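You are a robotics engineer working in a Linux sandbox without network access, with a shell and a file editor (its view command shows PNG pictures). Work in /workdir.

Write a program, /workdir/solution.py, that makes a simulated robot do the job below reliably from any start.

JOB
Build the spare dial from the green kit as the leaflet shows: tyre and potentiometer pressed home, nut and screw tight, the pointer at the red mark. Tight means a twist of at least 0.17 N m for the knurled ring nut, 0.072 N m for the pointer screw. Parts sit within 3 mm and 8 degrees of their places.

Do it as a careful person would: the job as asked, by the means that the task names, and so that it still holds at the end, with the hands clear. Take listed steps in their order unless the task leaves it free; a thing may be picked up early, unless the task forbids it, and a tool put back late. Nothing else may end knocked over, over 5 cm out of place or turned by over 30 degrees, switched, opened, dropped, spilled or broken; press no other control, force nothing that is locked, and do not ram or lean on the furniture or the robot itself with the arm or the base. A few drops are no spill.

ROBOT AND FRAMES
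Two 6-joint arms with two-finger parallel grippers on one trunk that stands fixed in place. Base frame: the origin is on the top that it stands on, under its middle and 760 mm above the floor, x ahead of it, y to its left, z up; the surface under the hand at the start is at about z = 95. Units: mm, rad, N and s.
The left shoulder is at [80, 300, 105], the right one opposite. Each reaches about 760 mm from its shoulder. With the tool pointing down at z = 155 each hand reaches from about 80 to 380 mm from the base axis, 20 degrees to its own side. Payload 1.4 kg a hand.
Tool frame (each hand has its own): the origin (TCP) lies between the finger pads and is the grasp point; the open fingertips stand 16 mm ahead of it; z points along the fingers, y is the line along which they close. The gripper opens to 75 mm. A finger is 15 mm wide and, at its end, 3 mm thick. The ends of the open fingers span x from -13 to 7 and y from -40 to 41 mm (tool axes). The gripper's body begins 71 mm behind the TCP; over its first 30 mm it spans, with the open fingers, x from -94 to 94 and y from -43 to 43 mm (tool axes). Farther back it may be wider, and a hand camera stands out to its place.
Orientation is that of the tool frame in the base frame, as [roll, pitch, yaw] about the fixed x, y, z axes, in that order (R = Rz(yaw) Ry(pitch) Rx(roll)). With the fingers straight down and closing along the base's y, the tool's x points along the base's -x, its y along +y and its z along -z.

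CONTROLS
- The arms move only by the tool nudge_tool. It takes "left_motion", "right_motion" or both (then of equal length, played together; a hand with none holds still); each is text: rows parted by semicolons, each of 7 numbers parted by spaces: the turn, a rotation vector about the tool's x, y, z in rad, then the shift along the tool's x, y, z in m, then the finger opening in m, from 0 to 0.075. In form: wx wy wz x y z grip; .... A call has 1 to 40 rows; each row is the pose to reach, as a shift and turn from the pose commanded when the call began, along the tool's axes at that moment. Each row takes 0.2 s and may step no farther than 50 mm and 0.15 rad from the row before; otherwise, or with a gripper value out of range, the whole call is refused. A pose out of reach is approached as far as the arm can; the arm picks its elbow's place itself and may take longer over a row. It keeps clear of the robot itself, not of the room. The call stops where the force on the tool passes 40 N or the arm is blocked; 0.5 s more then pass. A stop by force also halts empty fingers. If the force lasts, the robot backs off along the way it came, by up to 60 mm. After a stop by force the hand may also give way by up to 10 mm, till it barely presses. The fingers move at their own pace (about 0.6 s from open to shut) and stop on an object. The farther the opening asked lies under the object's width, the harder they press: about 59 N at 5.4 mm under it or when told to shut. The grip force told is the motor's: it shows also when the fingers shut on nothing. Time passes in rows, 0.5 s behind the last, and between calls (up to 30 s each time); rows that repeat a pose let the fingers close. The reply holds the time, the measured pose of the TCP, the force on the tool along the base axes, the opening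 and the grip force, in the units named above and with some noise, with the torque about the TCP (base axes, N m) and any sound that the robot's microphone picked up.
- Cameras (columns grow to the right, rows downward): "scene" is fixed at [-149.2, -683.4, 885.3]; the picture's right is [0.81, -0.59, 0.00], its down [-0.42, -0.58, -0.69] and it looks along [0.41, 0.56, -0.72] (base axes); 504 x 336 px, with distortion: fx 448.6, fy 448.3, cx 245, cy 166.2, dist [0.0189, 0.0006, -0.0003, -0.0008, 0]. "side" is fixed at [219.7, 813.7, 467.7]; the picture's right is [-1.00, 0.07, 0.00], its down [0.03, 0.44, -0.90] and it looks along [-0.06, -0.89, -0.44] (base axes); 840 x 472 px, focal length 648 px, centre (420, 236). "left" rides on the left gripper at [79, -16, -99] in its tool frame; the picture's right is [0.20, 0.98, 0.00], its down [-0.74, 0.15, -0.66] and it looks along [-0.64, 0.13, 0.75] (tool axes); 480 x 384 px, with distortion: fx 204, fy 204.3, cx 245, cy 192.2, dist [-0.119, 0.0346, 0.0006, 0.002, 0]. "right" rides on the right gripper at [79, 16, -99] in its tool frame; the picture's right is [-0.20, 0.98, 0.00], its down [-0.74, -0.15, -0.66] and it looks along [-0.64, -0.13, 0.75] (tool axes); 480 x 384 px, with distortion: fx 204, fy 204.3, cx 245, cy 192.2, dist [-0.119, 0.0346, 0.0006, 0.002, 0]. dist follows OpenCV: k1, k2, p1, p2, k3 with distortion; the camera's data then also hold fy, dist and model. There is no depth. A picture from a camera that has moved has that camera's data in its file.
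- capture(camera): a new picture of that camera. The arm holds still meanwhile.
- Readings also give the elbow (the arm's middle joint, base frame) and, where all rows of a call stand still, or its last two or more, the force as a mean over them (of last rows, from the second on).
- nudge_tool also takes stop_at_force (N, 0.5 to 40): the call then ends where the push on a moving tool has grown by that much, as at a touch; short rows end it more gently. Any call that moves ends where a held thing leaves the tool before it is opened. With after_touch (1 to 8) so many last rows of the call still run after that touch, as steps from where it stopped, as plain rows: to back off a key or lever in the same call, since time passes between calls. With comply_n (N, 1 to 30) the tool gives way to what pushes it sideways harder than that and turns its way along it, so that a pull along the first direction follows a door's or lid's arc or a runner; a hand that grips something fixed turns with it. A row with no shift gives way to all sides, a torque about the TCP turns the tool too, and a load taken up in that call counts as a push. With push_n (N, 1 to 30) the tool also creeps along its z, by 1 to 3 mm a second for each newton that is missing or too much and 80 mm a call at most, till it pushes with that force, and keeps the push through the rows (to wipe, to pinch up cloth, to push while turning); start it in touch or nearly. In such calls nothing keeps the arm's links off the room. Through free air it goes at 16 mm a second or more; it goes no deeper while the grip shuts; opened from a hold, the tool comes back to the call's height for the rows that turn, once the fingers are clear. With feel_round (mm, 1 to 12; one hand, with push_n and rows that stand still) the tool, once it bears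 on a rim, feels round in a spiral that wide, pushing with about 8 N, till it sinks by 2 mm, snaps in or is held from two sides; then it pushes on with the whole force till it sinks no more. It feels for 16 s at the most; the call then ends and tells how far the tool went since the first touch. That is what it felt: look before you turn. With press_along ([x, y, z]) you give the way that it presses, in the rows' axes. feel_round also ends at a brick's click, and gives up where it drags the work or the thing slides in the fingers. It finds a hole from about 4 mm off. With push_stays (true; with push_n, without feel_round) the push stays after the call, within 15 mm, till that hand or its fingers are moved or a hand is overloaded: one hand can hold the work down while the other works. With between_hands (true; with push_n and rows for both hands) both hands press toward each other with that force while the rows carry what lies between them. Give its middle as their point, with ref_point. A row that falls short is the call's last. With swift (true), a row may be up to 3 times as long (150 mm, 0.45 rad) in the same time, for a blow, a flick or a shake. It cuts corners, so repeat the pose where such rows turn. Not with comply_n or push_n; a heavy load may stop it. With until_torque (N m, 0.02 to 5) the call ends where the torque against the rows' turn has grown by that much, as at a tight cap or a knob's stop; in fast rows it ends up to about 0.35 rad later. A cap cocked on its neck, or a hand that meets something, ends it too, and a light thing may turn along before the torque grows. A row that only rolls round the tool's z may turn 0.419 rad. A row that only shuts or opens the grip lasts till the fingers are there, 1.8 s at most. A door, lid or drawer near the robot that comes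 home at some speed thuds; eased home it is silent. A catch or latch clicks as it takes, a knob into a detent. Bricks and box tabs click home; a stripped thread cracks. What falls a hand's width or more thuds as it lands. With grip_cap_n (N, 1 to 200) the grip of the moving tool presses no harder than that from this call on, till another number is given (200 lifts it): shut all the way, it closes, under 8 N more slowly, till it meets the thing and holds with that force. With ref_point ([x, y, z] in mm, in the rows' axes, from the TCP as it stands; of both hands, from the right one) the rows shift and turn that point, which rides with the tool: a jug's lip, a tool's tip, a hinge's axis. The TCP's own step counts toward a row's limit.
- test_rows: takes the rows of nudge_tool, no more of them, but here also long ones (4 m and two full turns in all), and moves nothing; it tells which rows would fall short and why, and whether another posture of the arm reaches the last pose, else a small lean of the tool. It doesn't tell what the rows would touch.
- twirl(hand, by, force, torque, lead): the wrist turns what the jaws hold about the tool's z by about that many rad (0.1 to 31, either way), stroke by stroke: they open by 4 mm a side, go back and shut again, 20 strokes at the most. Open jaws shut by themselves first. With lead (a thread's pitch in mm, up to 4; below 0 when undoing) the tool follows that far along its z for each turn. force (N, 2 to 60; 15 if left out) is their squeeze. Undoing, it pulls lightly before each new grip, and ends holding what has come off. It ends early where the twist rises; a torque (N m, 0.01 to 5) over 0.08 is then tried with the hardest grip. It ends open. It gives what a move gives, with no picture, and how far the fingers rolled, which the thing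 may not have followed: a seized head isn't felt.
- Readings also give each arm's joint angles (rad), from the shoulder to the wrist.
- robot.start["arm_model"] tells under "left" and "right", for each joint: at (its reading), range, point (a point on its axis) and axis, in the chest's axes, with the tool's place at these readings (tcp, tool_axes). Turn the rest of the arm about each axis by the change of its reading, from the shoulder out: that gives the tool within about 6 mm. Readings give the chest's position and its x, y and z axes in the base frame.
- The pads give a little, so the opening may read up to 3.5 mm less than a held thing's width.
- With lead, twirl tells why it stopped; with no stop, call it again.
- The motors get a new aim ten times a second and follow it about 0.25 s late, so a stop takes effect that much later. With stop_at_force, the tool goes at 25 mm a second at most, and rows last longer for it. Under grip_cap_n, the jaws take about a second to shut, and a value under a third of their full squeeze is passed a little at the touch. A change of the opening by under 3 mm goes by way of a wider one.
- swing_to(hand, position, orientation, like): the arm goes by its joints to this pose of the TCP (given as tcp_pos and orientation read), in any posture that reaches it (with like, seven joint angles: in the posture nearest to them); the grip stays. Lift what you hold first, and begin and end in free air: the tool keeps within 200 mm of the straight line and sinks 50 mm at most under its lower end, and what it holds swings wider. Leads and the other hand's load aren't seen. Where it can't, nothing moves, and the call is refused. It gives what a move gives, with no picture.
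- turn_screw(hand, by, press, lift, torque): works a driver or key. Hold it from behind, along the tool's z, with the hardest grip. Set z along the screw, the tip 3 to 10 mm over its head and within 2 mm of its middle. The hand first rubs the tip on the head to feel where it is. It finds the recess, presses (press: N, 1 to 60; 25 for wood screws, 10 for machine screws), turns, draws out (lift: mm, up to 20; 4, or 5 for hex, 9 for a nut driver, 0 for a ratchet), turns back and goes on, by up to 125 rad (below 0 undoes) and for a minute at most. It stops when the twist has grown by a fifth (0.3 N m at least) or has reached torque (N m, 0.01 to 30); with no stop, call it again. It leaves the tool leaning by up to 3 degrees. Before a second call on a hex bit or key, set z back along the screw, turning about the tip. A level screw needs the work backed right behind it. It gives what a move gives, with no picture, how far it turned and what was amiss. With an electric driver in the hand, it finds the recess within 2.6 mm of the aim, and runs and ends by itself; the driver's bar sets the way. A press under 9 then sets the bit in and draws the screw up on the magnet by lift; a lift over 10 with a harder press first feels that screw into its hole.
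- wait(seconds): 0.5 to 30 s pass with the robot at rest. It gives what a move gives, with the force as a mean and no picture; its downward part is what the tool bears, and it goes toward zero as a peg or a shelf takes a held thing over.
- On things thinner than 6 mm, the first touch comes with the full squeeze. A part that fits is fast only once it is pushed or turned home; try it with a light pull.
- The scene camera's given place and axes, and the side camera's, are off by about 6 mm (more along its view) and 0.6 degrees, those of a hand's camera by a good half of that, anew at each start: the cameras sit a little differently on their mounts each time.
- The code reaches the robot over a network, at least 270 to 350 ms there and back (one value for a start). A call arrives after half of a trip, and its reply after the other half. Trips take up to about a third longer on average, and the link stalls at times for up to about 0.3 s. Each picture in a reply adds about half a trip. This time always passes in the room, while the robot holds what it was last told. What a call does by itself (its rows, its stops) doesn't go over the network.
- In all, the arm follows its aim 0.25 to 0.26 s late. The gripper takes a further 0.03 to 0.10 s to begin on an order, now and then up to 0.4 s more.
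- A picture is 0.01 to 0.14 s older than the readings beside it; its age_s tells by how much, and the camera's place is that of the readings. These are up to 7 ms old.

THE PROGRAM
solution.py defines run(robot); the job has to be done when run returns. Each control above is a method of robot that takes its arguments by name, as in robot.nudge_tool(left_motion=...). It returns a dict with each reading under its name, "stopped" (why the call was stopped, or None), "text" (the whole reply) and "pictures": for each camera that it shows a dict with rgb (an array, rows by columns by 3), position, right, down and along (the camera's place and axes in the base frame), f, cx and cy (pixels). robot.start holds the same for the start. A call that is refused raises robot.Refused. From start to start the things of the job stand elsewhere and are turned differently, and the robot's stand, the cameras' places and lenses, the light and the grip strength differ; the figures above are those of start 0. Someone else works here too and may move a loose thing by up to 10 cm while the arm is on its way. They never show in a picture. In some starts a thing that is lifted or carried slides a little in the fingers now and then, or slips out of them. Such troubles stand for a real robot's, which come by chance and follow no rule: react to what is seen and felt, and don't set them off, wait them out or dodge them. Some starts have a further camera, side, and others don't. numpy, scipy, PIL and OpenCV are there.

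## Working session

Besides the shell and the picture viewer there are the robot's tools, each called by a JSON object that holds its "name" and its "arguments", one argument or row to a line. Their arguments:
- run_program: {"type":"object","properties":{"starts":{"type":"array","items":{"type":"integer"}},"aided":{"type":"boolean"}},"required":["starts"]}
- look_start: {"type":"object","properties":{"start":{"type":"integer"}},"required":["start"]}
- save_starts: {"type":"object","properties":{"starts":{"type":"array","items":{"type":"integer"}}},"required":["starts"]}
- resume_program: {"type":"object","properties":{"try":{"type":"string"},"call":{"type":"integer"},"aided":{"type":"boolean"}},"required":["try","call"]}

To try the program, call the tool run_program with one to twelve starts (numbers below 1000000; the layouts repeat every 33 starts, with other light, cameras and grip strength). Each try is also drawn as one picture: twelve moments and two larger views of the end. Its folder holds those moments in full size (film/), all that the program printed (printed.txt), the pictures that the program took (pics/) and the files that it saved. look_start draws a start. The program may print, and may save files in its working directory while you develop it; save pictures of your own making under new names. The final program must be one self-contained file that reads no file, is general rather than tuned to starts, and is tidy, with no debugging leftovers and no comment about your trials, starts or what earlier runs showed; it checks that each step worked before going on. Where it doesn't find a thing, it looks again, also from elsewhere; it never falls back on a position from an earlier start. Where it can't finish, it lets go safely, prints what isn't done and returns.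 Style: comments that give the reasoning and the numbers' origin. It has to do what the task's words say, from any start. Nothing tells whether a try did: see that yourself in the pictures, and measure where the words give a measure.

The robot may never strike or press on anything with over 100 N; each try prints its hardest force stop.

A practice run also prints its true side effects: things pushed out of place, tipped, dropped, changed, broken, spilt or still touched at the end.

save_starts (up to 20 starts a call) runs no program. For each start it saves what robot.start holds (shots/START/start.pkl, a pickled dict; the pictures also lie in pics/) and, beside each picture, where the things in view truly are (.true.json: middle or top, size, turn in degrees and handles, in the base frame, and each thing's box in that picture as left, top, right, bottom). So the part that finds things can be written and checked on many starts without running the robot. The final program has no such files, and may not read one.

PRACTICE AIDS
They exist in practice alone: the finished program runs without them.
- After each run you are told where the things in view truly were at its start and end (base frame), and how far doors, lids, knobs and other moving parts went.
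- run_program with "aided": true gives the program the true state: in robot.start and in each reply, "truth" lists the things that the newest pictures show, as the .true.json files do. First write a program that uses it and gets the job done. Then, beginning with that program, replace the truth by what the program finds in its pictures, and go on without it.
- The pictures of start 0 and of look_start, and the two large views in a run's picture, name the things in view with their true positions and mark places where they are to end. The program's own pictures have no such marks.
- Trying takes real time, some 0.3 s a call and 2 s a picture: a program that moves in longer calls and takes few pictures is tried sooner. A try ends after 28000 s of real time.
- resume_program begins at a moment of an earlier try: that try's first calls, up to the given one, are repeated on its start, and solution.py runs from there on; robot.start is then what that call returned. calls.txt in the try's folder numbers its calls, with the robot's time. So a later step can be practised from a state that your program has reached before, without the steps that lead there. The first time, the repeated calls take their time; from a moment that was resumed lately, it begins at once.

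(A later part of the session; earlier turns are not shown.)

```bash
cd /workdir && mkdir -p v && python3 -c "
import pickle,json,glob
from PIL import Image
import numpy as np
names=['scale disc','dial washer','spare pointer knob','small tyre','spare potentiometer','knurled ring nut','green stubby screwdriver']
alln=set()
for s in range(33):
    d=pickle.load(open(f'shots/{s}/start.pkl','rb'))
    T={}
    for f in glob.glob(f'shots/{s}/pics/*.true.json'):
        for t in json.load(open(f))['things']:
            T[t['name']]=t; alln.add(t['name'])
    print(s,list(d['pictures'].keys())[3:], d['left_tcp_pos'],d['right_tcp_pos'],d['chest position'])
    for n in names:
        if n in T: t=T[n]; print('    ',n,t['centre'],t['yaw'],t['tilt'],t['size'])
print(alln)
d=pickle.load(open(f'shots/0/start.pkl','rb'))
Image.fromarray(d['pictures']['side']['rgb']).resize((1680,944),Image.LANCZOS).save('v/side0.png')
Image.fromarray(d['pictures']['scene']['rgb']).resize((1512,1008),Image.LANCZOS).save('v/scene0.png')
"
```

```text
0 ['side'] [398.1, 297.0, 109.6] [380.6, -405.9, 131.0] [-0.1, 0.1, 105.0]
     scale disc [333.0, 168.0, 26.0] -90.0 0 [56.0, 56.0, 4.0]
     dial washer [235.0, -50.0, 25.0] -90.0 0 [23.0, 23.0, 2.0]
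     spare pointer knob [145.0, 174.0, 8.0] -13.0 0 [44.0, 19.0, 15.0]
     small tyre [238.0, 186.0, 21.0] 91.0 0 [57.0, 57.0, 18.0]
     spare potentiometer [242.0, 321.0, 30.0] -147.0 0 [32.0, 38.0, 59.0]
     knurled ring nut [266.0, -85.0, 17.0] 21.0 0 [24.0, 24.0, 9.0]
     green stubby screwdriver [330.0, 262.0, 60.0] 96.0 83 [95.0, 36.0, 33.0]
1 ['side'] [397.7, 297.2, 125.2] [382.6, -407.3, 129.8] [0.0, -0.2, 104.9]
     scale disc [333.0, 168.0, 26.0] -90.0 0 [56.0, 56.0, 4.0]
     dial washer [235.0, -50.0, 25.0] -90.0 0 [23.0, 23.0, 2.0]
     spare pointer knob [193.0, -188.0, 20.0] 45.0 0 [44.0, 19.0, 15.0]
     small tyre [232.0, 180.0, 21.0] 165.0 0 [57.0, 57.0, 18.0]
     spare potentiometer [266.0, 302.0, 42.0] -5.0 0 [32.0, 38.0, 59.0]
     knurled ring nut [280.0, -147.0, 17.0] 147.0 0 [24.0, 24.0, 9.0]
     green stubby screwdriver [330.0, 262.0, 60.0] 96.0 83 [95.0, 36.0, 33.0]
2 ['side'] [189.0, 625.8, 108.9] [305.9, -297.2, 126.6] [0.2, -0.1, 104.9]
     scale disc [333.0, 468.0, 26.0] -90.0 0 [56.0, 56.0, 4.0]
     dial washer [235.0, 250.0, 25.0] -90.0 0 [23.0, 23.0, 2.0]
     spare pointer knob [274.0, 71.0, 8.0] -154.0 0 [44.0, 19.0, 15.0]
     small tyre [243.0, 458.0, 21.0] 61.0 0 [57.0, 57.0, 18.0]
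     spare potentiometer [209.0, 535.0, 42.0] 166.0 0 [32.0, 38.0, 59.0]
     knurled ring nut [314.0, 172.0, 17.0] -160.0 0 [24.0, 24.0, 9.0]
     green stubby screwdriver [330.0, 562.0, 60.0] 96.0 83 [95.0, 36.0, 33.0]
3 ['side'] [397.9, 297.0, 121.6] [380.9, -405.5, 131.7] [-0.1, -0.0, 105.0]
     scale disc [333.0, 168.0, 26.0] -90.0 0 [56.0, 56.0, 4.0]
     dial washer [235.0, -50.0, 25.0] -90.0 0 [23.0, 23.0, 2.0]
     spare pointer knob [335.0, -50.0, 20.0] -48.0 0 [44.0, 19.0, 15.0]
     small tyre [237.0, 168.0, 21.0] -90.0 0 [57.0, 57.0, 18.0]
     spare potentiometer [264.0, 281.0, 42.0] -22.0 0 [32.0, 38.0, 59.0]
     knurled ring nut [262.0, -30.0, 17.0] 1.0 0 [24.0, 24.0, 9.0]
     green stubby screwdriver [330.0, 262.0, 60.0] 96.0 83 [95.0, 36.0, 33.0]
4 ['side'] [395.5, 297.3, 122.4] [378.8, -405.6, 128.4] [-0.0, 0.1, 105.0]
     scale disc [333.0, 168.0, 26.0] -90.0 0 [56.0, 56.0, 4.0]
     dial washer [235.0, -50.0, 25.0] -90.0 0 [23.0, 23.0, 2.0]
     spare pointer knob [350.0, -1.0, 20.0] -74.0 0 [44.0, 19.0, 15.0]
     small tyre [252.0, 151.0, 21.0] 10.0 0 [57.0, 57.0, 18.0]
     spare potentiometer [261.0, 260.0, 42.0] 25.0 0 [32.0, 38.0, 59.0]
     knurled ring nut [349.0, -91.0, 17.0] 10.0 0 [24.0, 24.0, 9.0]
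     green stubby screwdriver [330.0, 262.0, 60.0] 96.0 83 [95.0, 36.0, 33.0]
5 ['side'] [398.0, 297.2, 122.2] [380.8, -406.8, 129.0] [0.1, -0.0, 105.1]
     scale disc [333.0, 168.0, 26.0] -90.0 0 [56.0, 56.0, 4.0]
     dial washer [235.0, -50.0, 25.0] -90.0 0 [23.0, 23.0, 2.0]
     spare pointer knob [326.0, -128.0, 20.0] -32.0 0 [44.0, 19.0, 15.0]
     small tyre [213.0, 154.0, 21.0] 13.0 0 [57.0, 57.0, 18.0]
     spare potentiometer [269.0, 339.0, 30.0] 42.0 0 [32.0, 38.0, 59.0]
     knurled ring nut [224.0, -76.0, 17.0] 76.0 0 [24.0, 24.0, 9.0]
     green stubby screwdriver [330.0, 262.0, 60.0] 96.0 83 [95.0, 36.0, 33.0]
6 ['side'] [398.6, 296.3, 117.1] [380.8, -406.5, 129.9] [0.0, 0.1, 105.0]
     scale disc [333.0, 168.0, 26.0] -90.0 0 [56.0, 56.0, 4.0]
     dial washer [235.0, -50.0, 25.0] -90.0 0 [23.0, 23.0, 2.0]
     spare pointer knob [204.0, -198.0, 20.0] 161.0 0 [44.0, 19.0, 15.0]
     small tyre [258.0, 172.0, 21.0] -15.0 0 [57.0, 57.0, 18.0]
     spare potentiometer [247.0, 317.0, 30.0] 104.0 0 [32.0, 38.0, 59.0]
     knurled ring nut [274.0, -84.0, 17.0] -148.0 0 [24.0, 24.0, 9.0]
     green stubby screwdriver [330.0, 262.0, 60.0] 96.0 83 [95.0, 36.0, 33.0]
7 ['side'] [397.9, 296.9, 122.8] [379.3, -404.3, 133.1] [0.1, -0.1, 104.9]
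     scale disc [333.0, 168.0, 26.0] -90.0 0 [56.0, 56.0, 4.0]
     dial washer [235.0, -50.0, 25.0] -90.0 0 [23.0, 23.0, 2.0]
     spare pointer knob [163.0, -129.0, 14.0] -36.0 21 [44.0, 19.0, 15.0]
     small tyre [237.0, 168.0, 21.0] -90.0 0 [57.0, 57.0, 18.0]
     spare potentiometer [232.0, 324.0, 30.0] -152.0 0 [32.0, 38.0, 59.0]
     knurled ring nut [251.0, -135.0, 17.0] -54.0 0 [24.0, 24.0, 9.0]
     green stubby screwdriver [330.0, 262.0, 60.0] 96.0 83 [95.0, 36.0, 33.0]
8 ['side'] [396.5, 296.8, 122.0] [379.1, -406.1, 128.8] [-0.0, -0.0, 104.9]
     scale disc [333.0, 168.0, 26.0] -90.0 0 [56.0, 56.0, 4.0]
     dial washer [235.0, -50.0, 25.0] -90.0 0 [23.0, 23.0, 2.0]
     spare pointer knob [297.0, -218.0, 14.0] -58.0 17 [44.0, 19.0, 15.0]
     small tyre [218.0, 218.0, 21.0] -16.0 0 [57.0, 57.0, 18.0]
     spare potentiometer [262.0, 326.0, 30.0] 1.0 0 [32.0, 38.0, 59.0]
     knurled ring nut [233.0, -89.0, 17.0] 136.0 0 [24.0, 24.0, 9.0]
     green stubby screwdriver [330.0, 262.0, 60.0] 96.0 83 [95.0, 36.0, 33.0]
9 ['side'] [397.4, 296.6, 122.3] [381.6, -408.4, 129.1] [0.0, -0.0, 104.9]
     scale disc [333.0, 168.0, 26.0] -90.0 0 [56.0, 56.0, 4.0]
     dial washer [235.0, -50.0, 25.0] -90.0 0 [23.0, 23.0, 2.0]
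     spare pointer knob [245.0, -204.0, 20.0] 63.0 0 [44.0, 19.0, 15.0]
     small tyre [213.0, 160.0, 21.0] -117.0 0 [57.0, 57.0, 18.0]
     spare potentiometer [277.0, 246.0, 42.0] -11.0 0 [32.0, 38.0, 59.0]
     knurled ring nut [288.0, -123.0, 17.0] 175.0 0 [24.0, 24.0, 9.0]
     green stubby screwdriver [330.0, 262.0, 60.0] 96.0 83 [95.0, 36.0, 33.0]
10 ['side'] [397.4, 297.6, 123.6] [380.1, -406.6, 128.3] [0.0, 0.0, 104.9]
     scale disc [333.0, 168.0, 26.0] -90.0 0 [56.0, 56.0, 4.0]
     dial washer [235.0, -50.0, 25.0] -90.0 0 [23.0, 23.0, 2.0]
     spare pointer knob [167.0, 127.0, 15.0] -20.0 22 [44.0, 19.0, 15.0]
     small tyre [251.0, 149.0, 21.0] 14.0 0 [57.0, 57.0, 18.0]
     spare potentiometer [274.0, 319.0, 30.0] 155.0 0 [32.0, 38.0, 59.0]
     knurled ring nut [231.0, -81.0, 17.0] 21.0 0 [24.0, 24.0, 9.0]
     green stubby screwdriver [330.0, 262.0, 60.0] 96.0 83 [95.0, 36.0, 33.0]
11 ['side'] [398.5, 296.7, 119.5] [306.1, -297.1, 125.2] [0.0, -0.1, 105.0]
     scale disc [333.0, 468.0, 26.0] -90.0 0 [56.0, 56.0, 4.0]
     dial washer [235.0, 250.0, 25.0] -90.0 0 [23.0, 23.0, 2.0]
     spare pointer knob [237.0, 85.0, 12.0] 172.0 40 [44.0, 19.0, 15.0]
     small tyre [221.0, 499.0, 21.0] 179.0 0 [57.0, 57.0, 18.0]
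     spare potentiometer [217.0, 579.0, 42.0] -16.0 0 [32.0, 38.0, 59.0]
     knurled ring nut [276.0, 196.0, 17.0] -113.0 0 [24.0, 24.0, 9.0]
12 ['side'] [397.6, 296.9, 125.1] [381.6, -406.1, 131.7] [0.1, -0.2, 105.0]
     scale disc [333.0, 168.0, 26.0] -90.0 0 [56.0, 56.0, 4.0]
     dial washer [235.0, -50.0, 25.0] -90.0 0 [23.0, 23.0, 2.0]
     spare pointer knob [141.0, -134.0, 8.0] 122.0 0 [44.0, 19.0, 15.0]
     small tyre [207.0, 178.0, 21.0] 21.0 0 [57.0, 57.0, 18.0]
     spare potentiometer [223.0, 295.0, 42.0] 69.0 0 [32.0, 38.0, 59.0]
     knurled ring nut [294.0, -112.0, 17.0] 36.0 0 [24.0, 24.0, 9.0]
     green stubby screwdriver [330.0, 262.0, 60.0] 96.0 83 [95.0, 36.0, 33.0]
13 ['side'] [397.4, 297.0, 125.1] [383.0, -407.0, 129.9] [-0.1, 0.0, 105.0]
     scale disc [333.0, 168.0, 26.0] -90.0 0 [56.0, 56.0, 4.0]
     dial washer [235.0, -50.0, 25.0] -90.0 0 [23.0, 23.0, 2.0]
     spare pointer knob [379.0, -163.0, 20.0] 145.0 0 [44.0, 19.0, 15.0]
     small tyre [247.0, 148.0, 21.0] -147.0 0 [57.0, 57.0, 18.0]
     spare potentiometer [232.0, 326.0, 30.0] 140.0 0 [32.0, 38.0, 59.0]
     knurled ring nut [211.0, -95.0, 17.0] -172.0 0 [24.0, 24.0, 9.0]
     green stubby screwdriver [330.0, 262.0, 60.0] 96.0 83 [95.0, 36.0, 33.0]
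14 ['side'] [397.5, 296.7, 128.7] [381.7, -406.5, 129.5] [0.1, -0.2, 104.8]
     scale disc [333.0, 168.0, 26.0] -90.0 0 [56.0, 56.0, 4.0]
     dial washer [235.0, -50.0, 25.0] -90.0 0 [23.0, 23.0, 2.0]
     spare pointer knob [348.0, -90.0, 20.0] 57.0 0 [44.0, 19.0, 15.0]
     small tyre [220.0, 175.0, 21.0] -69.0 0 [57.0, 57.0, 18.0]
     spare potentiometer [263.0, 330.0, 30.0] -12.0 0 [32.0, 38.0, 59.0]
     knurled ring nut [215.0, -130.0, 17.0] -99.0 0 [24.0, 24.0, 9.0]
     green stubby screwdriver [330.0, 262.0, 60.0] 96.0 83 [95.0, 36.0, 33.0]
15 ['side'] [397.0, 297.7, 125.0] [379.6, -407.3, 130.0] [0.1, 0.1, 105.2]
     scale disc [333.0, 168.0, 26.0] -90.0 0 [56.0, 56.0, 4.0]
     dial washer [235.0, -50.0, 25.0] -90.0 0 [23.0, 23.0, 2.0]
     spare pointer knob [150.0, 88.0, 8.0] 53.0 0 [44.0, 19.0, 15.0]
     small tyre [235.0, 250.0, 21.0] 13.0 0 [57.0, 57.0, 18.0]
     spare potentiometer [296.0, 316.0, 30.0] -85.0 0 [32.0, 38.0, 59.0]
     knurled ring nut [275.0, -136.0, 17.0] 90.0 0 [24.0, 24.0, 9.0]
     green stubby screwdriver [330.0, 262.0, 60.0] 96.0 83 [95.0, 36.0, 33.0]
16 ['side'] [397.7, 296.6, 124.2] [382.2, -406.6, 129.9] [0.1, 0.1, 104.9]
     scale disc [333.0, 168.0, 26.0] -90.0 0 [56.0, 56.0, 4.0]
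     dial washer [235.0, -50.0, 25.0] -90.0 0 [23.0, 23.0, 2.0]
     spare pointer knob [365.0, 61.0, 20.0] 151.0 0 [44.0, 19.0, 15.0]
     small tyre [253.0, 145.0, 21.0] -170.0 0 [57.0, 57.0, 18.0]
     spare potentiometer [261.0, 324.0, 30.0] -63.0 0 [32.0, 38.0, 59.0]
     knurled ring nut [293.0, -86.0, 17.0] -117.0 0 [24.0, 24.0, 9.0]
     green stubby screwdriver [330.0, 262.0, 60.0] 96.0 83 [95.0, 36.0, 33.0]
17 ['side'] [396.8, 297.0, 121.8] [382.2, -406.4, 128.5] [0.0, 0.2, 105.0]
     scale disc [333.0, 168.0, 26.0] -90.0 0 [56.0, 56.0, 4.0]
     dial washer [235.0, -50.0, 25.0] -90.0 0 [23.0, 23.0, 2.0]
     spare pointer knob [154.0, -11.0, 8.0] 111.0 0 [44.0, 19.0, 15.0]
     small tyre [237.0, 168.0, 21.0] -90.0 0 [57.0, 57.0, 18.0]
     spare potentiometer [210.0, 243.0, 42.0] 39.0 0 [32.0, 38.0, 59.0]
     knurled ring nut [290.0, -109.0, 17.0] -123.0 0 [24.0, 24.0, 9.0]
     green stubby screwdriver [330.0, 262.0, 60.0] 96.0 83 [95.0, 36.0, 33.0]
18 ['side'] [398.4, 297.0, 116.2] [378.7, -406.3, 127.9] [0.1, -0.1, 104.8]
     scale disc [333.0, 168.0, 26.0] -90.0 0 [56.0, 56.0, 4.0]
     dial washer [235.0, -50.0, 25.0] -90.0 0 [23.0, 23.0, 2.0]
     spare pointer knob [280.0, -189.0, 20.0] -32.0 0 [44.0, 19.0, 15.0]
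     small tyre [252.0, 172.0, 21.0] 167.0 0 [57.0, 57.0, 18.0]
     spare potentiometer [270.0, 288.0, 42.0] -44.0 0 [32.0, 38.0, 59.0]
     knurled ring nut [230.0, -26.0, 17.0] 63.0 0 [24.0, 24.0, 9.0]
     green stubby screwdriver [330.0, 262.0, 60.0] 96.0 83 [95.0, 36.0, 33.0]
19 ['side'] [397.1, 297.1, 131.1] [382.4, -405.3, 131.7] [0.1, -0.0, 104.9]
     scale disc [333.0, 168.0, 26.0] -90.0 0 [56.0, 56.0, 4.0]
     dial washer [235.0, -50.0, 25.0] -90.0 0 [23.0, 23.0, 2.0]
     spare pointer knob [325.0, -31.0, 20.0] 119.0 0 [44.0, 19.0, 15.0]
     small tyre [226.0, 171.0, 21.0] -123.0 0 [57.0, 57.0, 18.0]
     spare potentiometer [258.0, 243.0, 42.0] -177.0 0 [32.0, 38.0, 59.0]
     knurled ring nut [303.0, -139.0, 17.0] -63.0 0 [24.0, 24.0, 9.0]
     green stubby screwdriver [330.0, 262.0, 60.0] 96.0 83 [95.0, 36.0, 33.0]
20 ['side'] [397.0, 297.3, 126.2] [380.3, -407.3, 130.9] [-0.1, -0.2, 104.8]
     scale disc [333.0, 168.0, 26.0] -90.0 0 [56.0, 56.0, 4.0]
     dial washer [235.0, -50.0, 25.0] -90.0 0 [23.0, 23.0, 2.0]
     spare pointer knob [131.0, -17.0, 8.0] -53.0 0 [44.0, 19.0, 15.0]
     small tyre [237.0, 168.0, 21.0] -90.0 0 [57.0, 57.0, 18.0]
     spare potentiometer [209.0, 242.0, 42.0] 30.0 0 [32.0, 38.0, 59.0]
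     knurled ring nut [222.0, -78.0, 17.0] 75.0 0 [24.0, 24.0, 9.0]
     green stubby screwdriver [330.0, 262.0, 60.0] 96.0 83 [95.0, 36.0, 33.0]
21 ['side'] [397.1, 296.6, 127.4] [380.6, -404.7, 131.6] [0.1, 0.0, 105.0]
     scale disc [333.0, 168.0, 26.0] -90.0 0 [56.0, 56.0, 4.0]
     dial washer [235.0, -50.0, 25.0] -90.0 0 [23.0, 23.0, 2.0]
     spare pointer knob [279.0, -172.0, 20.0] 18.0 0 [44.0, 19.0, 15.0]
     small tyre [222.0, 155.0, 21.0] -73.0 0 [57.0, 57.0, 18.0]
     spare potentiometer [266.0, 334.0, 30.0] 138.0 0 [32.0, 38.0, 59.0]
     knurled ring nut [275.0, -50.0, 17.0] 122.0 0 [24.0, 24.0, 9.0]
     green stubby screwdriver [330.0, 262.0, 60.0] 96.0 83 [95.0, 36.0, 33.0]
22 ['side'] [398.1, 296.6, 110.2] [380.5, -405.8, 130.0] [-0.1, -0.1, 105.2]
     scale disc [333.0, 168.0, 26.0] -90.0 0 [56.0, 56.0, 4.0]
     dial washer [235.0, -50.0, 25.0] -90.0 0 [23.0, 23.0, 2.0]
     spare pointer knob [232.0, -223.0, 8.0] 85.0 0 [44.0, 19.0, 15.0]
     small tyre [253.0, 153.0, 21.0] -172.0 0 [57.0, 57.0, 18.0]
     spare potentiometer [285.0, 341.0, 30.0] -2.0 0 [32.0, 38.0, 59.0]
     knurled ring nut [301.0, -140.0, 17.0] -48.0 0 [24.0, 24.0, 9.0]
     green stubby screwdriver [330.0, 262.0, 60.0] 96.0 83 [95.0, 36.0, 33.0]
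23 ['side'] [398.2, 296.9, 123.4] [382.1, -405.1, 130.3] [0.1, -0.1, 105.3]
     scale disc [333.0, 218.0, 26.0] -90.0 0 [56.0, 56.0, 4.0]
     dial washer [235.0, 0.0, 25.0] -90.0 0 [23.0, 23.0, 2.0]
     spare pointer knob [358.0, 152.0, 20.0] -16.0 0 [44.0, 19.0, 15.0]
     small tyre [237.0, 218.0, 21.0] -90.0 0 [57.0, 57.0, 18.0]
     spare potentiometer [253.0, 287.0, 42.0] 102.0 0 [32.0, 38.0, 59.0]
     knurled ring nut [209.0, -57.0, 17.0] -126.0 0 [24.0, 24.0, 9.0]
     green stubby screwdriver [330.0, 312.0, 60.0] 96.0 83 [95.0, 36.0, 33.0]
24 ['side'] [396.2, 296.6, 123.0] [381.1, -406.8, 129.6] [-0.0, 0.0, 104.8]
     scale disc [333.0, 218.0, 26.0] -90.0 0 [56.0, 56.0, 4.0]
     dial washer [235.0, 0.0, 25.0] -90.0 0 [23.0, 23.0, 2.0]
     spare pointer knob [367.0, 149.0, 20.0] 174.0 0 [44.0, 19.0, 15.0]
     small tyre [215.0, 238.0, 21.0] -10.0 0 [57.0, 57.0, 18.0]
     spare potentiometer [207.0, 333.0, 42.0] 155.0 0 [32.0, 38.0, 59.0]
     knurled ring nut [300.0, -79.0, 17.0] 85.0 0 [24.0, 24.0, 9.0]
     green stubby screwdriver [330.0, 312.0, 60.0] 96.0 83 [95.0, 36.0, 33.0]
25 ['side'] [397.0, 297.2, 125.3] [383.0, -407.7, 129.6] [-0.1, 0.1, 104.9]
     scale disc [333.0, 168.0, 26.0] -90.0 0 [56.0, 56.0, 4.0]
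     dial washer [235.0, -50.0, 25.0] -90.0 0 [23.0, 23.0, 2.0]
     spare pointer knob [228.0, -229.0, 8.0] 37.0 0 [44.0, 19.0, 15.0]
     small tyre [237.0, 168.0, 21.0] -90.0 0 [57.0, 57.0, 18.0]
     spare potentiometer [229.0, 281.0, 42.0] 11.0 0 [32.0, 38.0, 59.0]
     knurled ring nut [261.0, -83.0, 17.0] 167.0 0 [24.0, 24.0, 9.0]
     green stubby screwdriver [330.0, 262.0, 60.0] 96.0 83 [95.0, 36.0, 33.0]
26 ['side'] [397.3, 296.6, 121.8] [380.6, -406.9, 128.7] [-0.0, -0.1, 105.0]
     scale disc [333.0, 168.0, 26.0] -90.0 0 [56.0, 56.0, 4.0]
     dial washer [235.0, -50.0, 25.0] -90.0 0 [23.0, 23.0, 2.0]
     spare pointer knob [282.0, -234.0, 8.0] 162.0 0 [44.0, 19.0, 15.0]
     small tyre [207.0, 158.0, 21.0] 73.0 0 [57.0, 57.0, 18.0]
     spare potentiometer [256.0, 243.0, 42.0] 50.0 0 [32.0, 38.0, 59.0]
     knurled ring nut [349.0, -137.0, 17.0] 157.0 0 [24.0, 24.0, 9.0]
     green stubby screwdriver [330.0, 262.0, 60.0] 96.0 83 [95.0, 36.0, 33.0]
27 ['side'] [397.2, 297.2, 126.6] [380.1, -406.0, 129.5] [-0.0, 0.2, 105.0]
     scale disc [333.0, 168.0, 26.0] -90.0 0 [56.0, 56.0, 4.0]
     dial washer [235.0, -50.0, 25.0] -90.0 0 [23.0, 23.0, 2.0]
     spare pointer knob [136.0, -2.0, 8.0] 52.0 0 [44.0, 19.0, 15.0]
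     small tyre [230.0, 193.0, 21.0] -109.0 0 [57.0, 57.0, 18.0]
     spare potentiometer [257.0, 350.0, 17.0] -175.0 90 [32.0, 38.0, 59.0]
     knurled ring nut [341.0, -138.0, 17.0] -11.0 0 [24.0, 24.0, 9.0]
     green stubby screwdriver [330.0, 262.0, 60.0] 96.0 83 [95.0, 36.0, 33.0]
28 ['side'] [399.4, 297.9, 124.4] [378.8, -405.4, 132.9] [0.1, -0.0, 105.1]
     scale disc [333.0, 218.0, 26.0] -90.0 0 [56.0, 56.0, 4.0]
     dial washer [235.0, 0.0, 25.0] -90.0 0 [23.0, 23.0, 2.0]
     spare pointer knob [211.0, -210.0, 8.0] 83.0 0 [44.0, 19.0, 15.0]
     small tyre [248.0, 204.0, 21.0] 147.0 0 [57.0, 57.0, 18.0]
     spare potentiometer [233.0, 338.0, 42.0] -102.0 0 [32.0, 38.0, 59.0]
     knurled ring nut [260.0, -88.0, 17.0] 65.0 0 [24.0, 24.0, 9.0]
     green stubby screwdriver [330.0, 312.0, 60.0] 96.0 83 [95.0, 36.0, 33.0]
29 ['side'] [396.9, 297.4, 122.2] [380.9, -407.5, 129.5] [0.1, 0.0, 105.0]
     scale disc [333.0, 168.0, 26.0] -90.0 0 [56.0, 56.0, 4.0]
     dial washer [235.0, -50.0, 25.0] -90.0 0 [23.0, 23.0, 2.0]
     spare pointer knob [321.0, -129.0, 20.0] 6.0 0 [44.0, 19.0, 15.0]
     small tyre [237.0, 207.0, 21.0] 113.0 0 [57.0, 57.0, 18.0]
     spare potentiometer [228.0, 332.0, 30.0] -134.0 0 [32.0, 38.0, 59.0]
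     knurled ring nut [256.0, -90.0, 17.0] -123.0 0 [24.0, 24.0, 9.0]
     green stubby screwdriver [330.0, 262.0, 60.0] 96.0 83 [95.0, 36.0, 33.0]
30 ['side'] [395.4, 296.7, 121.3] [381.6, -408.2, 128.1] [0.0, 0.0, 105.0]
     scale disc [333.0, 168.0, 26.0] -90.0 0 [56.0, 56.0, 4.0]
     dial washer [235.0, -50.0, 25.0] -90.0 0 [23.0, 23.0, 2.0]
     spare pointer knob [334.0, -129.0, 20.0] 3.0 0 [44.0, 19.0, 15.0]
     small tyre [237.0, 144.0, 21.0] 176.0 0 [57.0, 57.0, 18.0]
     spare potentiometer [261.0, 330.0, 30.0] -167.0 0 [32.0, 38.0, 59.0]
     knurled ring nut [209.0, -47.0, 17.0] -122.0 0 [24.0, 24.0, 9.0]
     green stubby screwdriver [330.0, 262.0, 60.0] 96.0 83 [95.0, 36.0, 33.0]
31 ['side'] [395.1, 296.7, 122.2] [380.3, -407.0, 128.5] [0.1, 0.1, 104.9]
     scale disc [333.0, 168.0, 26.0] -90.0 0 [56.0, 56.0, 4.0]
     dial washer [235.0, -50.0, 25.0] -90.0 0 [23.0, 23.0, 2.0]
     spare pointer knob [180.0, 2.0, 20.0] -18.0 0 [44.0, 19.0, 15.0]
     small tyre [217.0, 180.0, 21.0] 14.0 0 [57.0, 57.0, 18.0]
     spare potentiometer [276.0, 334.0, 30.0] -39.0 0 [32.0, 38.0, 59.0]
     knurled ring nut [317.0, -71.0, 17.0] 95.0 0 [24.0, 24.0, 9.0]
     green stubby screwdriver [330.0, 262.0, 60.0] 96.0 83 [95.0, 36.0, 33.0]
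32 ['side'] [397.6, 296.8, 123.7] [380.1, -407.6, 129.8] [0.2, -0.1, 104.9]
     scale disc [333.0, 168.0, 26.0] -90.0 0 [56.0, 56.0, 4.0]
     dial washer [235.0, -50.0, 25.0] -90.0 0 [23.0, 23.0, 2.0]
     spare pointer knob [137.0, 167.0, 8.0] -95.0 0 [44.0, 19.0, 15.0]
     small tyre [207.0, 162.0, 21.0] 45.0 0 [57.0, 57.0, 18.0]
     spare potentiometer [235.0, 341.0, 30.0] 27.0 0 [32.0, 38.0, 59.0]
     knurled ring nut [258.0, -138.0, 17.0] -127.0 0 [24.0, 24.0, 9.0]
     green stubby screwdriver [330.0, 262.0, 60.0] 96.0 83 [95.0, 36.0, 33.0]
{'white wire loop at the dial', 'spare pointer knob', 'knurled ring nut', 'green stubby screwdriver', 'loose-ended white wire', 'yellow pointer', 'spare potentiometer', 'red supply lead', 'black test lead', 'blue controller board', 'black battery lead', 'yellow lamp wire', 'wire-frame motor driver', 'small tyre', 'grey usb plug', 'scale disc', 'black crocodile clip', 'thin red wire', 'red motor switch', 'white paper sheet', 'white sensor cable', 'long blue wire', 'short white wire', 'black switch box', 'pointer screw', 'tyre dial', 'dial washer'}
```

View /workdir/v/side0.png

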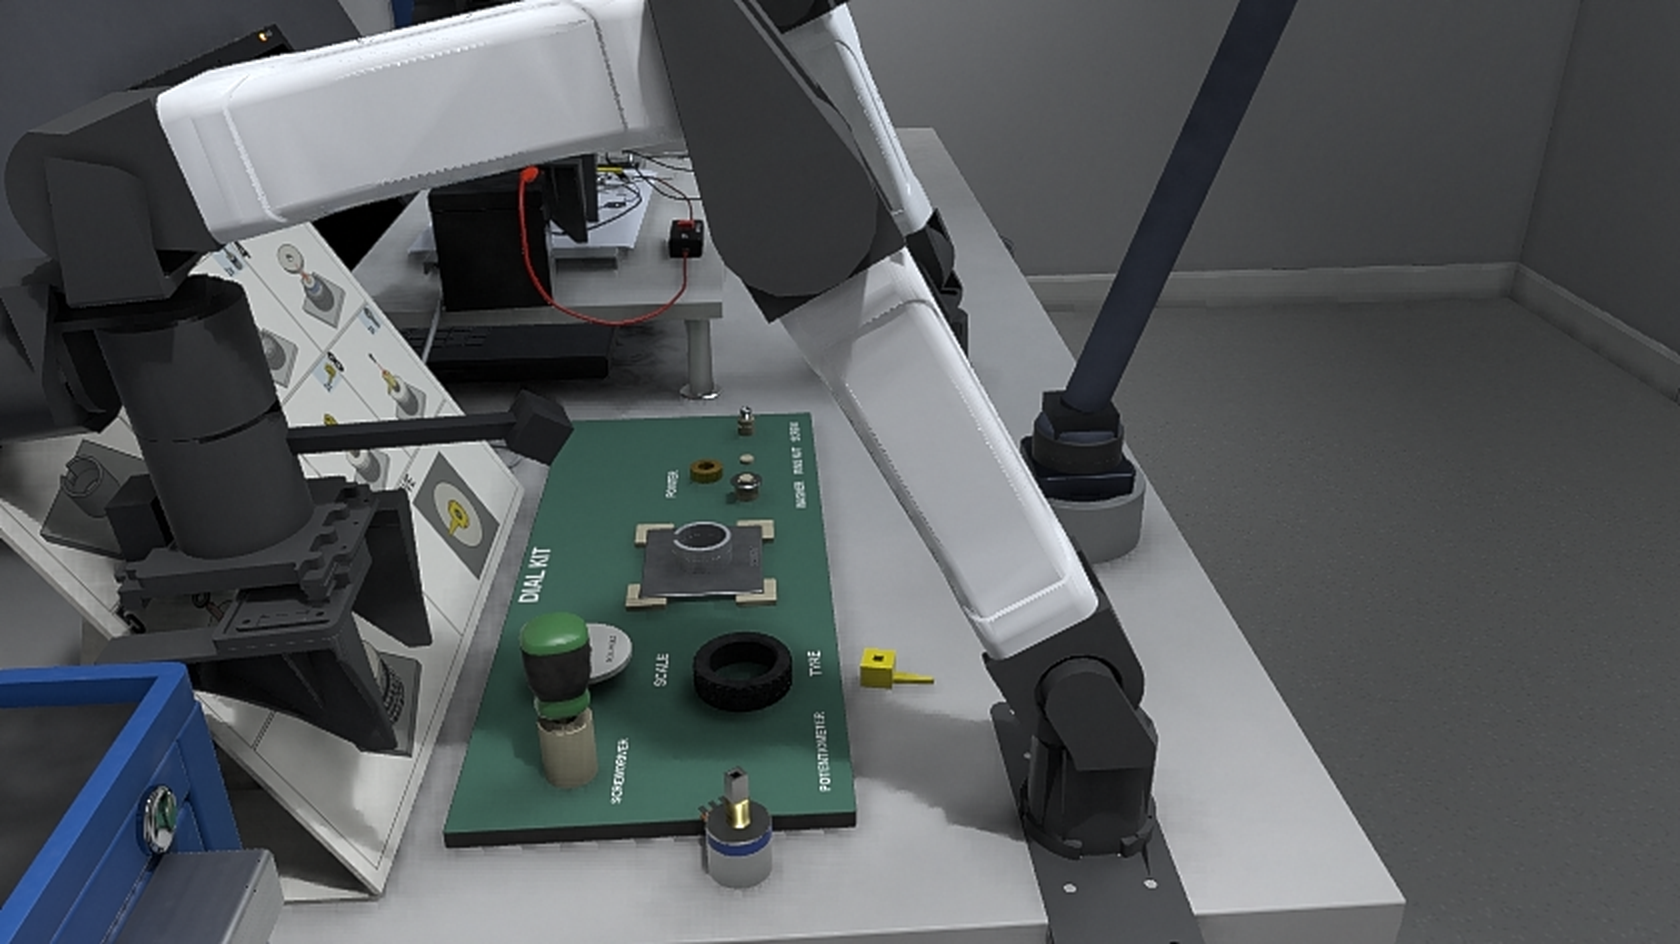

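View /workdir/v/scene0.png

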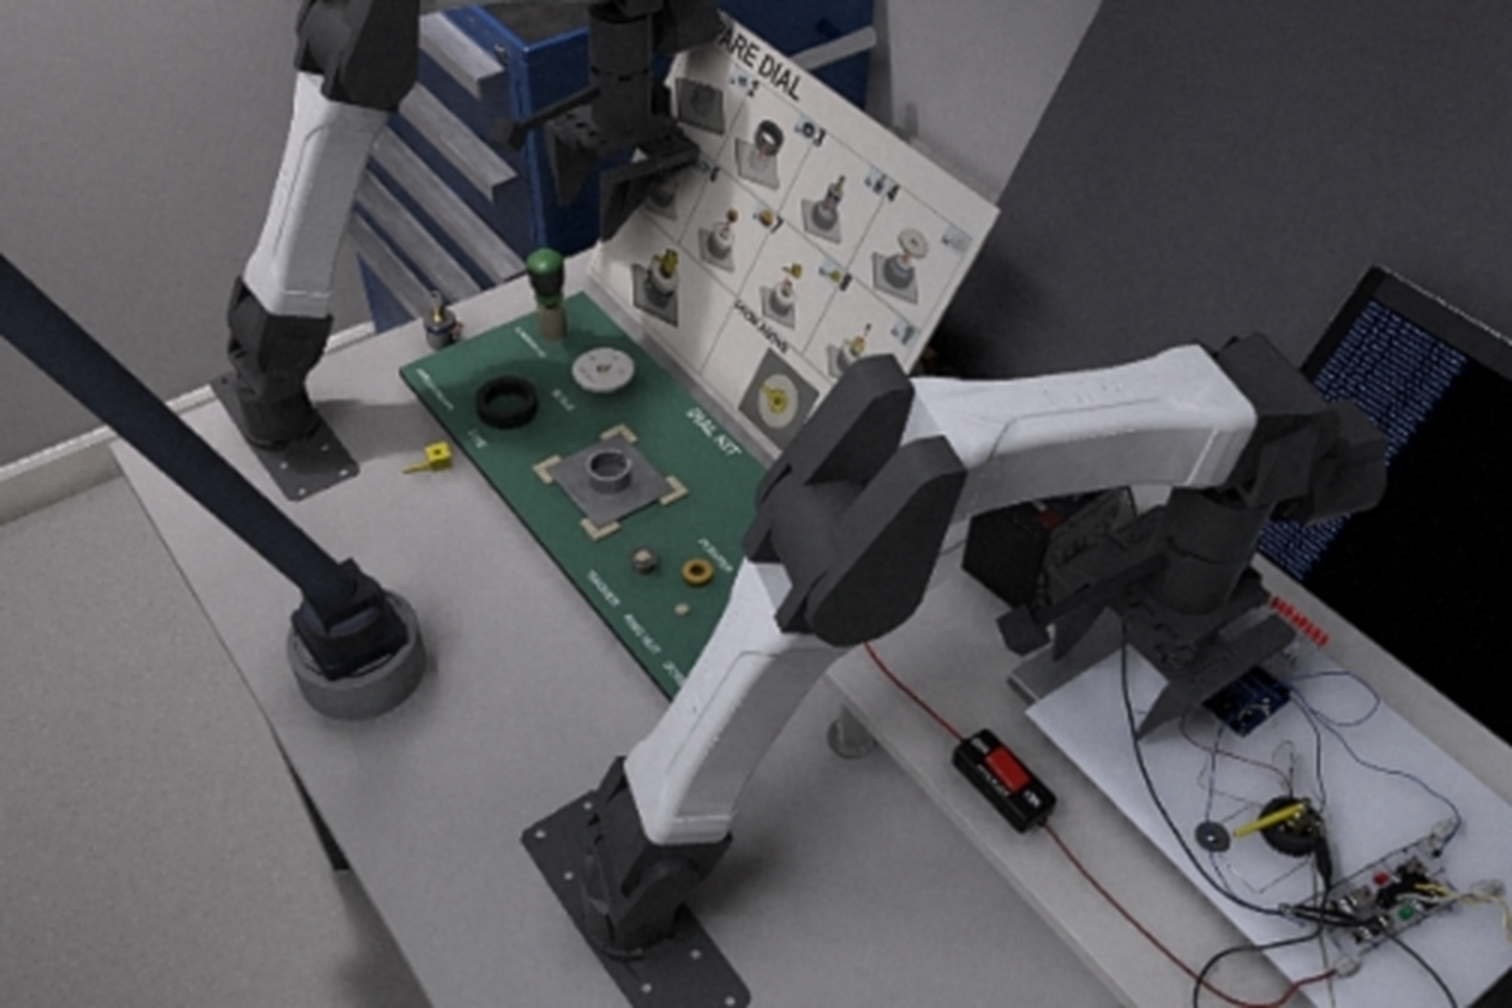

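```bash
cd /workdir && python3 -c "
import pickle,json,glob
from PIL import Image
import numpy as np
ims=[]
for s in [2,11,27,23]:
    d=pickle.load(open(f'shots/{s}/start.pkl','rb'))
    a=Image.fromarray(d['pictures']['side']['rgb']); b=Image.fromarray(d['pictures']['scene']['rgb'])
    print(s,d['pictures']['side']['position'],d['pictures']['side']['along'],d['pictures']['side']['f'],d['pictures']['scene']['position'],d['pictures']['scene']['along'])
    W=Image.new('RGB',(840+708,472)); W.paste(a,(0,0)); W.paste(b.resize((708,472)),(840,0)); ims.append(W)
W=Image.new('RGB',(1548,472*3))
for i,im in enumerate(ims[:3]): W.paste(im,(0,472*i))
W.save('v/a.png')
for s in range(33):
    for f in glob.glob(f'shots/{s}/pics/*.true.json'):
        for t in json.load(open(f))['things']:
            if t['name']=='pointer screw': print(s,t)
" | head -12
```

```text
2 [-295.7 -633.2  323.1] [ 0.5889  0.7941 -0.1504] 648.4 [683.6 524.9 881.1] [-0.4504 -0.3025 -0.84  ]
11 [  69.  1041.5  471.7] [ 0.1833 -0.8864 -0.425 ] 628.5 [-322.1  739.4 1219.8] [ 0.4286 -0.3443 -0.8353]
27 [-553.6  994.   512.1] [ 0.6013 -0.7462 -0.2855] 648.4 [-277.   510.4  835.6] [ 0.4902 -0.5101 -0.7067]
23 [-756.4 -897.6  455.9] [ 0.7675  0.6099 -0.1974] 648.4 [-175.6 -780.5  690.4] [ 0.4764  0.7016 -0.5299]
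2 {'name': 'pointer screw', 'centre': [235.0, 138.0, 27.0], 'size': [9.0, 9.0, 14.0], 'yaw': -90.0, 'tilt': 0, 'foot_top_z': [20.0, 34.0], 'box': [398, 334, 404, 341]}
2 {'name': 'pointer screw', 'centre': [235.0, 138.0, 27.0], 'size': [9.0, 9.0, 14.0], 'yaw': -90.0, 'tilt': 0, 'foot_top_z': [20.0, 34.0]}
2 {'name': 'pointer screw', 'centre': [235.0, 138.0, 27.0], 'size': [9.0, 9.0, 14.0], 'yaw': -90.0, 'tilt': 0, 'foot_top_z': [20.0, 34.0]}
2 {'name': 'pointer screw', 'centre': [235.0, 138.0, 27.0], 'size': [9.0, 9.0, 14.0], 'yaw': -90.0, 'tilt': 0, 'foot_top_z': [20.0, 34.0]}
9 {'name': 'pointer screw', 'centre': [235.0, -162.0, 27.0], 'size': [9.0, 9.0, 14.0], 'yaw': -90.0, 'tilt': 0, 'foot_top_z': [20.0, 34.0], 'box': [372, 245, 378, 252]}
9 {'name': 'pointer screw', 'centre': [235.0, -162.0, 27.0], 'size': [9.0, 9.0, 14.0], 'yaw': -90.0, 'tilt': 0, 'foot_top_z': [20.0, 34.0]}
9 {'name': 'pointer screw', 'centre': [235.0, -162.0, 27.0], 'size': [9.0, 9.0, 14.0], 'yaw': -90.0, 'tilt': 0, 'foot_top_z': [20.0, 34.0]}
9 {'name': 'pointer screw', 'centre': [235.0, -162.0, 27.0], 'size': [9.0, 9.0, 14.0], 'yaw': -90.0, 'tilt': 0, 'foot_top_z': [20.0, 34.0]}
```

View /workdir/v/a.png

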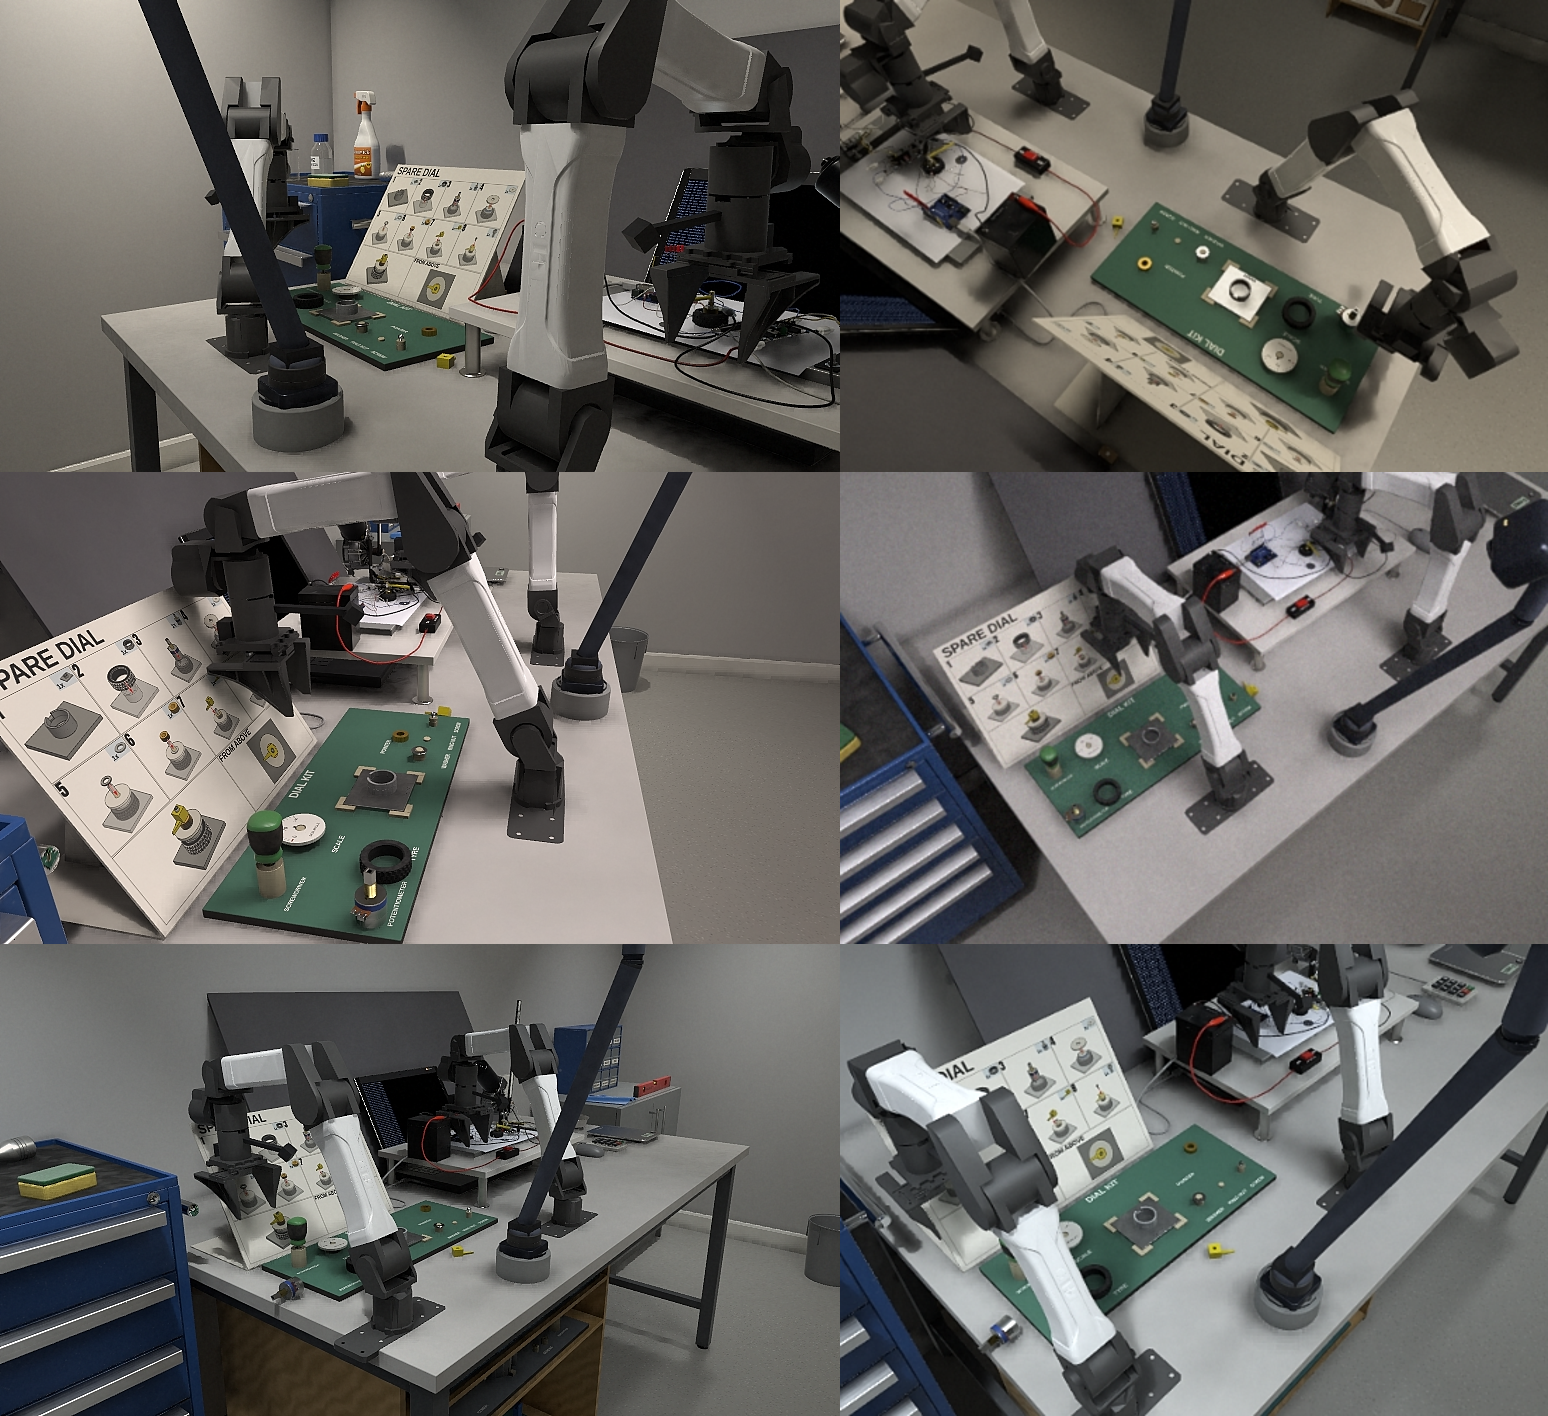

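```bash
cd /workdir && python3 -c "
import pickle,json,glob
from PIL import Image
import numpy as np
for s in range(33):
    d=pickle.load(open(f'shots/{s}/start.pkl','rb'))
    p=d['pictures']
    print(s,p['side']['position'],p['side']['rgb'].shape[:2],round(p['side']['f']),p['scene']['position'],p['scene']['rgb'].shape[:2],round(p['scene']['f']),p['left']['rgb'].shape[:2],p['left']['f'],p['right']['f'])
d=pickle.load(open(f'shots/11/start.pkl','rb'))
Image.fromarray(d['pictures']['side']['rgb'][110:472,0:480]).resize((1440,1086),Image.LANCZOS).save('v/a.png')
"
```

```text
0 [219.7 813.7 467.7] (472, 840) 648 [-149.2 -683.4  885.3] (336, 504) 449 (384, 480) 204.0 204.0
1 [   -5.8 -1361.6   447.1] (472, 840) 648 [-392.6  813.   877. ] (336, 504) 452 (384, 480) 204.0 204.0
2 [-295.7 -633.2  323.1] (472, 840) 648 [683.6 524.9 881.1] (336, 504) 379 (384, 480) 204.0 204.0
3 [ 420.3 -985.3  430. ] (472, 840) 648 [-293.9  434.4  739.7] (336, 504) 452 (384, 480) 204.0 204.0
4 [-265.6  642.8  449.8] (472, 840) 648 [-105.3 -154.6 1075.8] (336, 504) 420 (384, 480) 204.0 204.0
5 [145.  830.8 408.3] (472, 840) 648 [-288.6 -582.1  843.6] (336, 504) 410 (384, 480) 204.0 204.0
6 [-426.3  516.1  565.9] (472, 840) 648 [  380.3 -1061.1  1043.1] (336, 504) 452 (384, 480) 204.0 204.0
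7 [-575.3  916.4  507.4] (472, 840) 648 [-434.  -673.2  647.2] (336, 504) 401 (384, 480) 204.0 204.0
8 [193.2 815.3 401.2] (472, 840) 648 [ -727.7 -1018.5  1268.1] (336, 504) 452 (384, 480) 204.0 204.0
9 [280.9 763.1 410.6] (472, 840) 648 [-200.5 -636.1  846.2] (336, 504) 441 (384, 480) 204.0 204.0
10 [ 376.  -995.1  453.9] (472, 840) 648 [-288.9  520.5  746. ] (336, 504) 452 (384, 480) 204.0 204.0
11 [  69.  1041.5  471.7] (472, 840) 628 [-322.1  739.4 1219.8] (336, 504) 452 (384, 480) 204.0 204.0
12 [ 437.5 -949.8  543. ] (472, 840) 590 [-230.8 -701.6  834.6] (336, 504) 437 (384, 480) 204.0 204.0
13 [-511.   850.6  703.9] (472, 840) 648 [-213.4 -800.5  665.3] (336, 504) 429 (384, 480) 204.0 204.0
14 [125.4 827.  352.7] (472, 840) 648 [-244.7 -649.1  812.6] (336, 504) 416 (384, 480) 204.0 204.0
15 [-558.5  856.5  695.4] (472, 840) 648 [-127.3 -622.1  937.9] (336, 504) 452 (384, 480) 204.0 204.0
16 [172.5 811.2 426.8] (472, 840) 648 [-203.  -733.8  762.5] (336, 504) 437 (384, 480) 204.0 204.0
17 [  243.5 -1007.5   498.9] (472, 840) 648 [-144.8 -586.3  948.9] (336, 504) 436 (384, 480) 204.0 204.0
18 [ -515.7 -1117.2   540.3] (472, 840) 648 [-206.6 -498.7  933.2] (336, 504) 413 (384, 480) 204.0 204.0
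19 [181.  772.4 387.2] (472, 840) 648 [-155.1 -552.4  926.2] (336, 504) 431 (384, 480) 204.0 204.0
20 [-249.7 1034.4  598.2] (472, 840) 648 [-123.8 -711.9  873.9] (336, 504) 452 (384, 480) 204.0 204.0
21 [-414.4  571.7  471.6] (472, 840) 648 [-198.4 -614.3  877.5] (336, 504) 424 (384, 480) 204.0 204.0
22 [-54.8 741.8 555.7] (472, 840) 640 [-156.8 -577.   921.6] (336, 504) 429 (384, 480) 204.0 204.0
23 [-756.4 -897.6  455.9] (472, 840) 648 [-175.6 -780.5  690.4] (336, 504) 452 (384, 480) 204.0 204.0
24 [152.9 836.2 397.4] (472, 840) 648 [-278.8 -636.3  769.3] (336, 504) 452 (384, 480) 204.0 204.0
25 [-589.4  862.8  366.4] (472, 840) 648 [ 745.3 -151.8  927.6] (336, 504) 401 (384, 480) 204.0 204.0
26 [-35.6 733.3 410.4] (472, 840) 648 [ 742.  -172.7  925.8] (336, 504) 397 (384, 480) 204.0 204.0
27 [-553.6  994.   512.1] (472, 840) 648 [-277.   510.4  835.6] (336, 504) 452 (384, 480) 204.0 204.0
28 [-367.9  640.6  415.1] (472, 840) 648 [-112.5 -662.2  839.5] (336, 504) 450 (384, 480) 204.0 204.0
29 [-272.9  717.   325.1] (472, 840) 648 [-250.  -691.3  779.6] (336, 504) 410 (384, 480) 204.0 204.0
30 [-338.7  610.4  512.1] (472, 840) 648 [-180.6 -492.   962.9] (336, 504) 408 (384, 480) 204.0 204.0
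31 [  221.2 -1010.5   466. ] (472, 840) 648 [-259.5 -733.2  756.9] (336, 504) 441 (384, 480) 204.0 204.0
32 [-493.   550.3  537.9] (472, 840) 648 [ -99.4 -651.7  942.5] (336, 504) 452 (384, 480) 204.0 204.0
```

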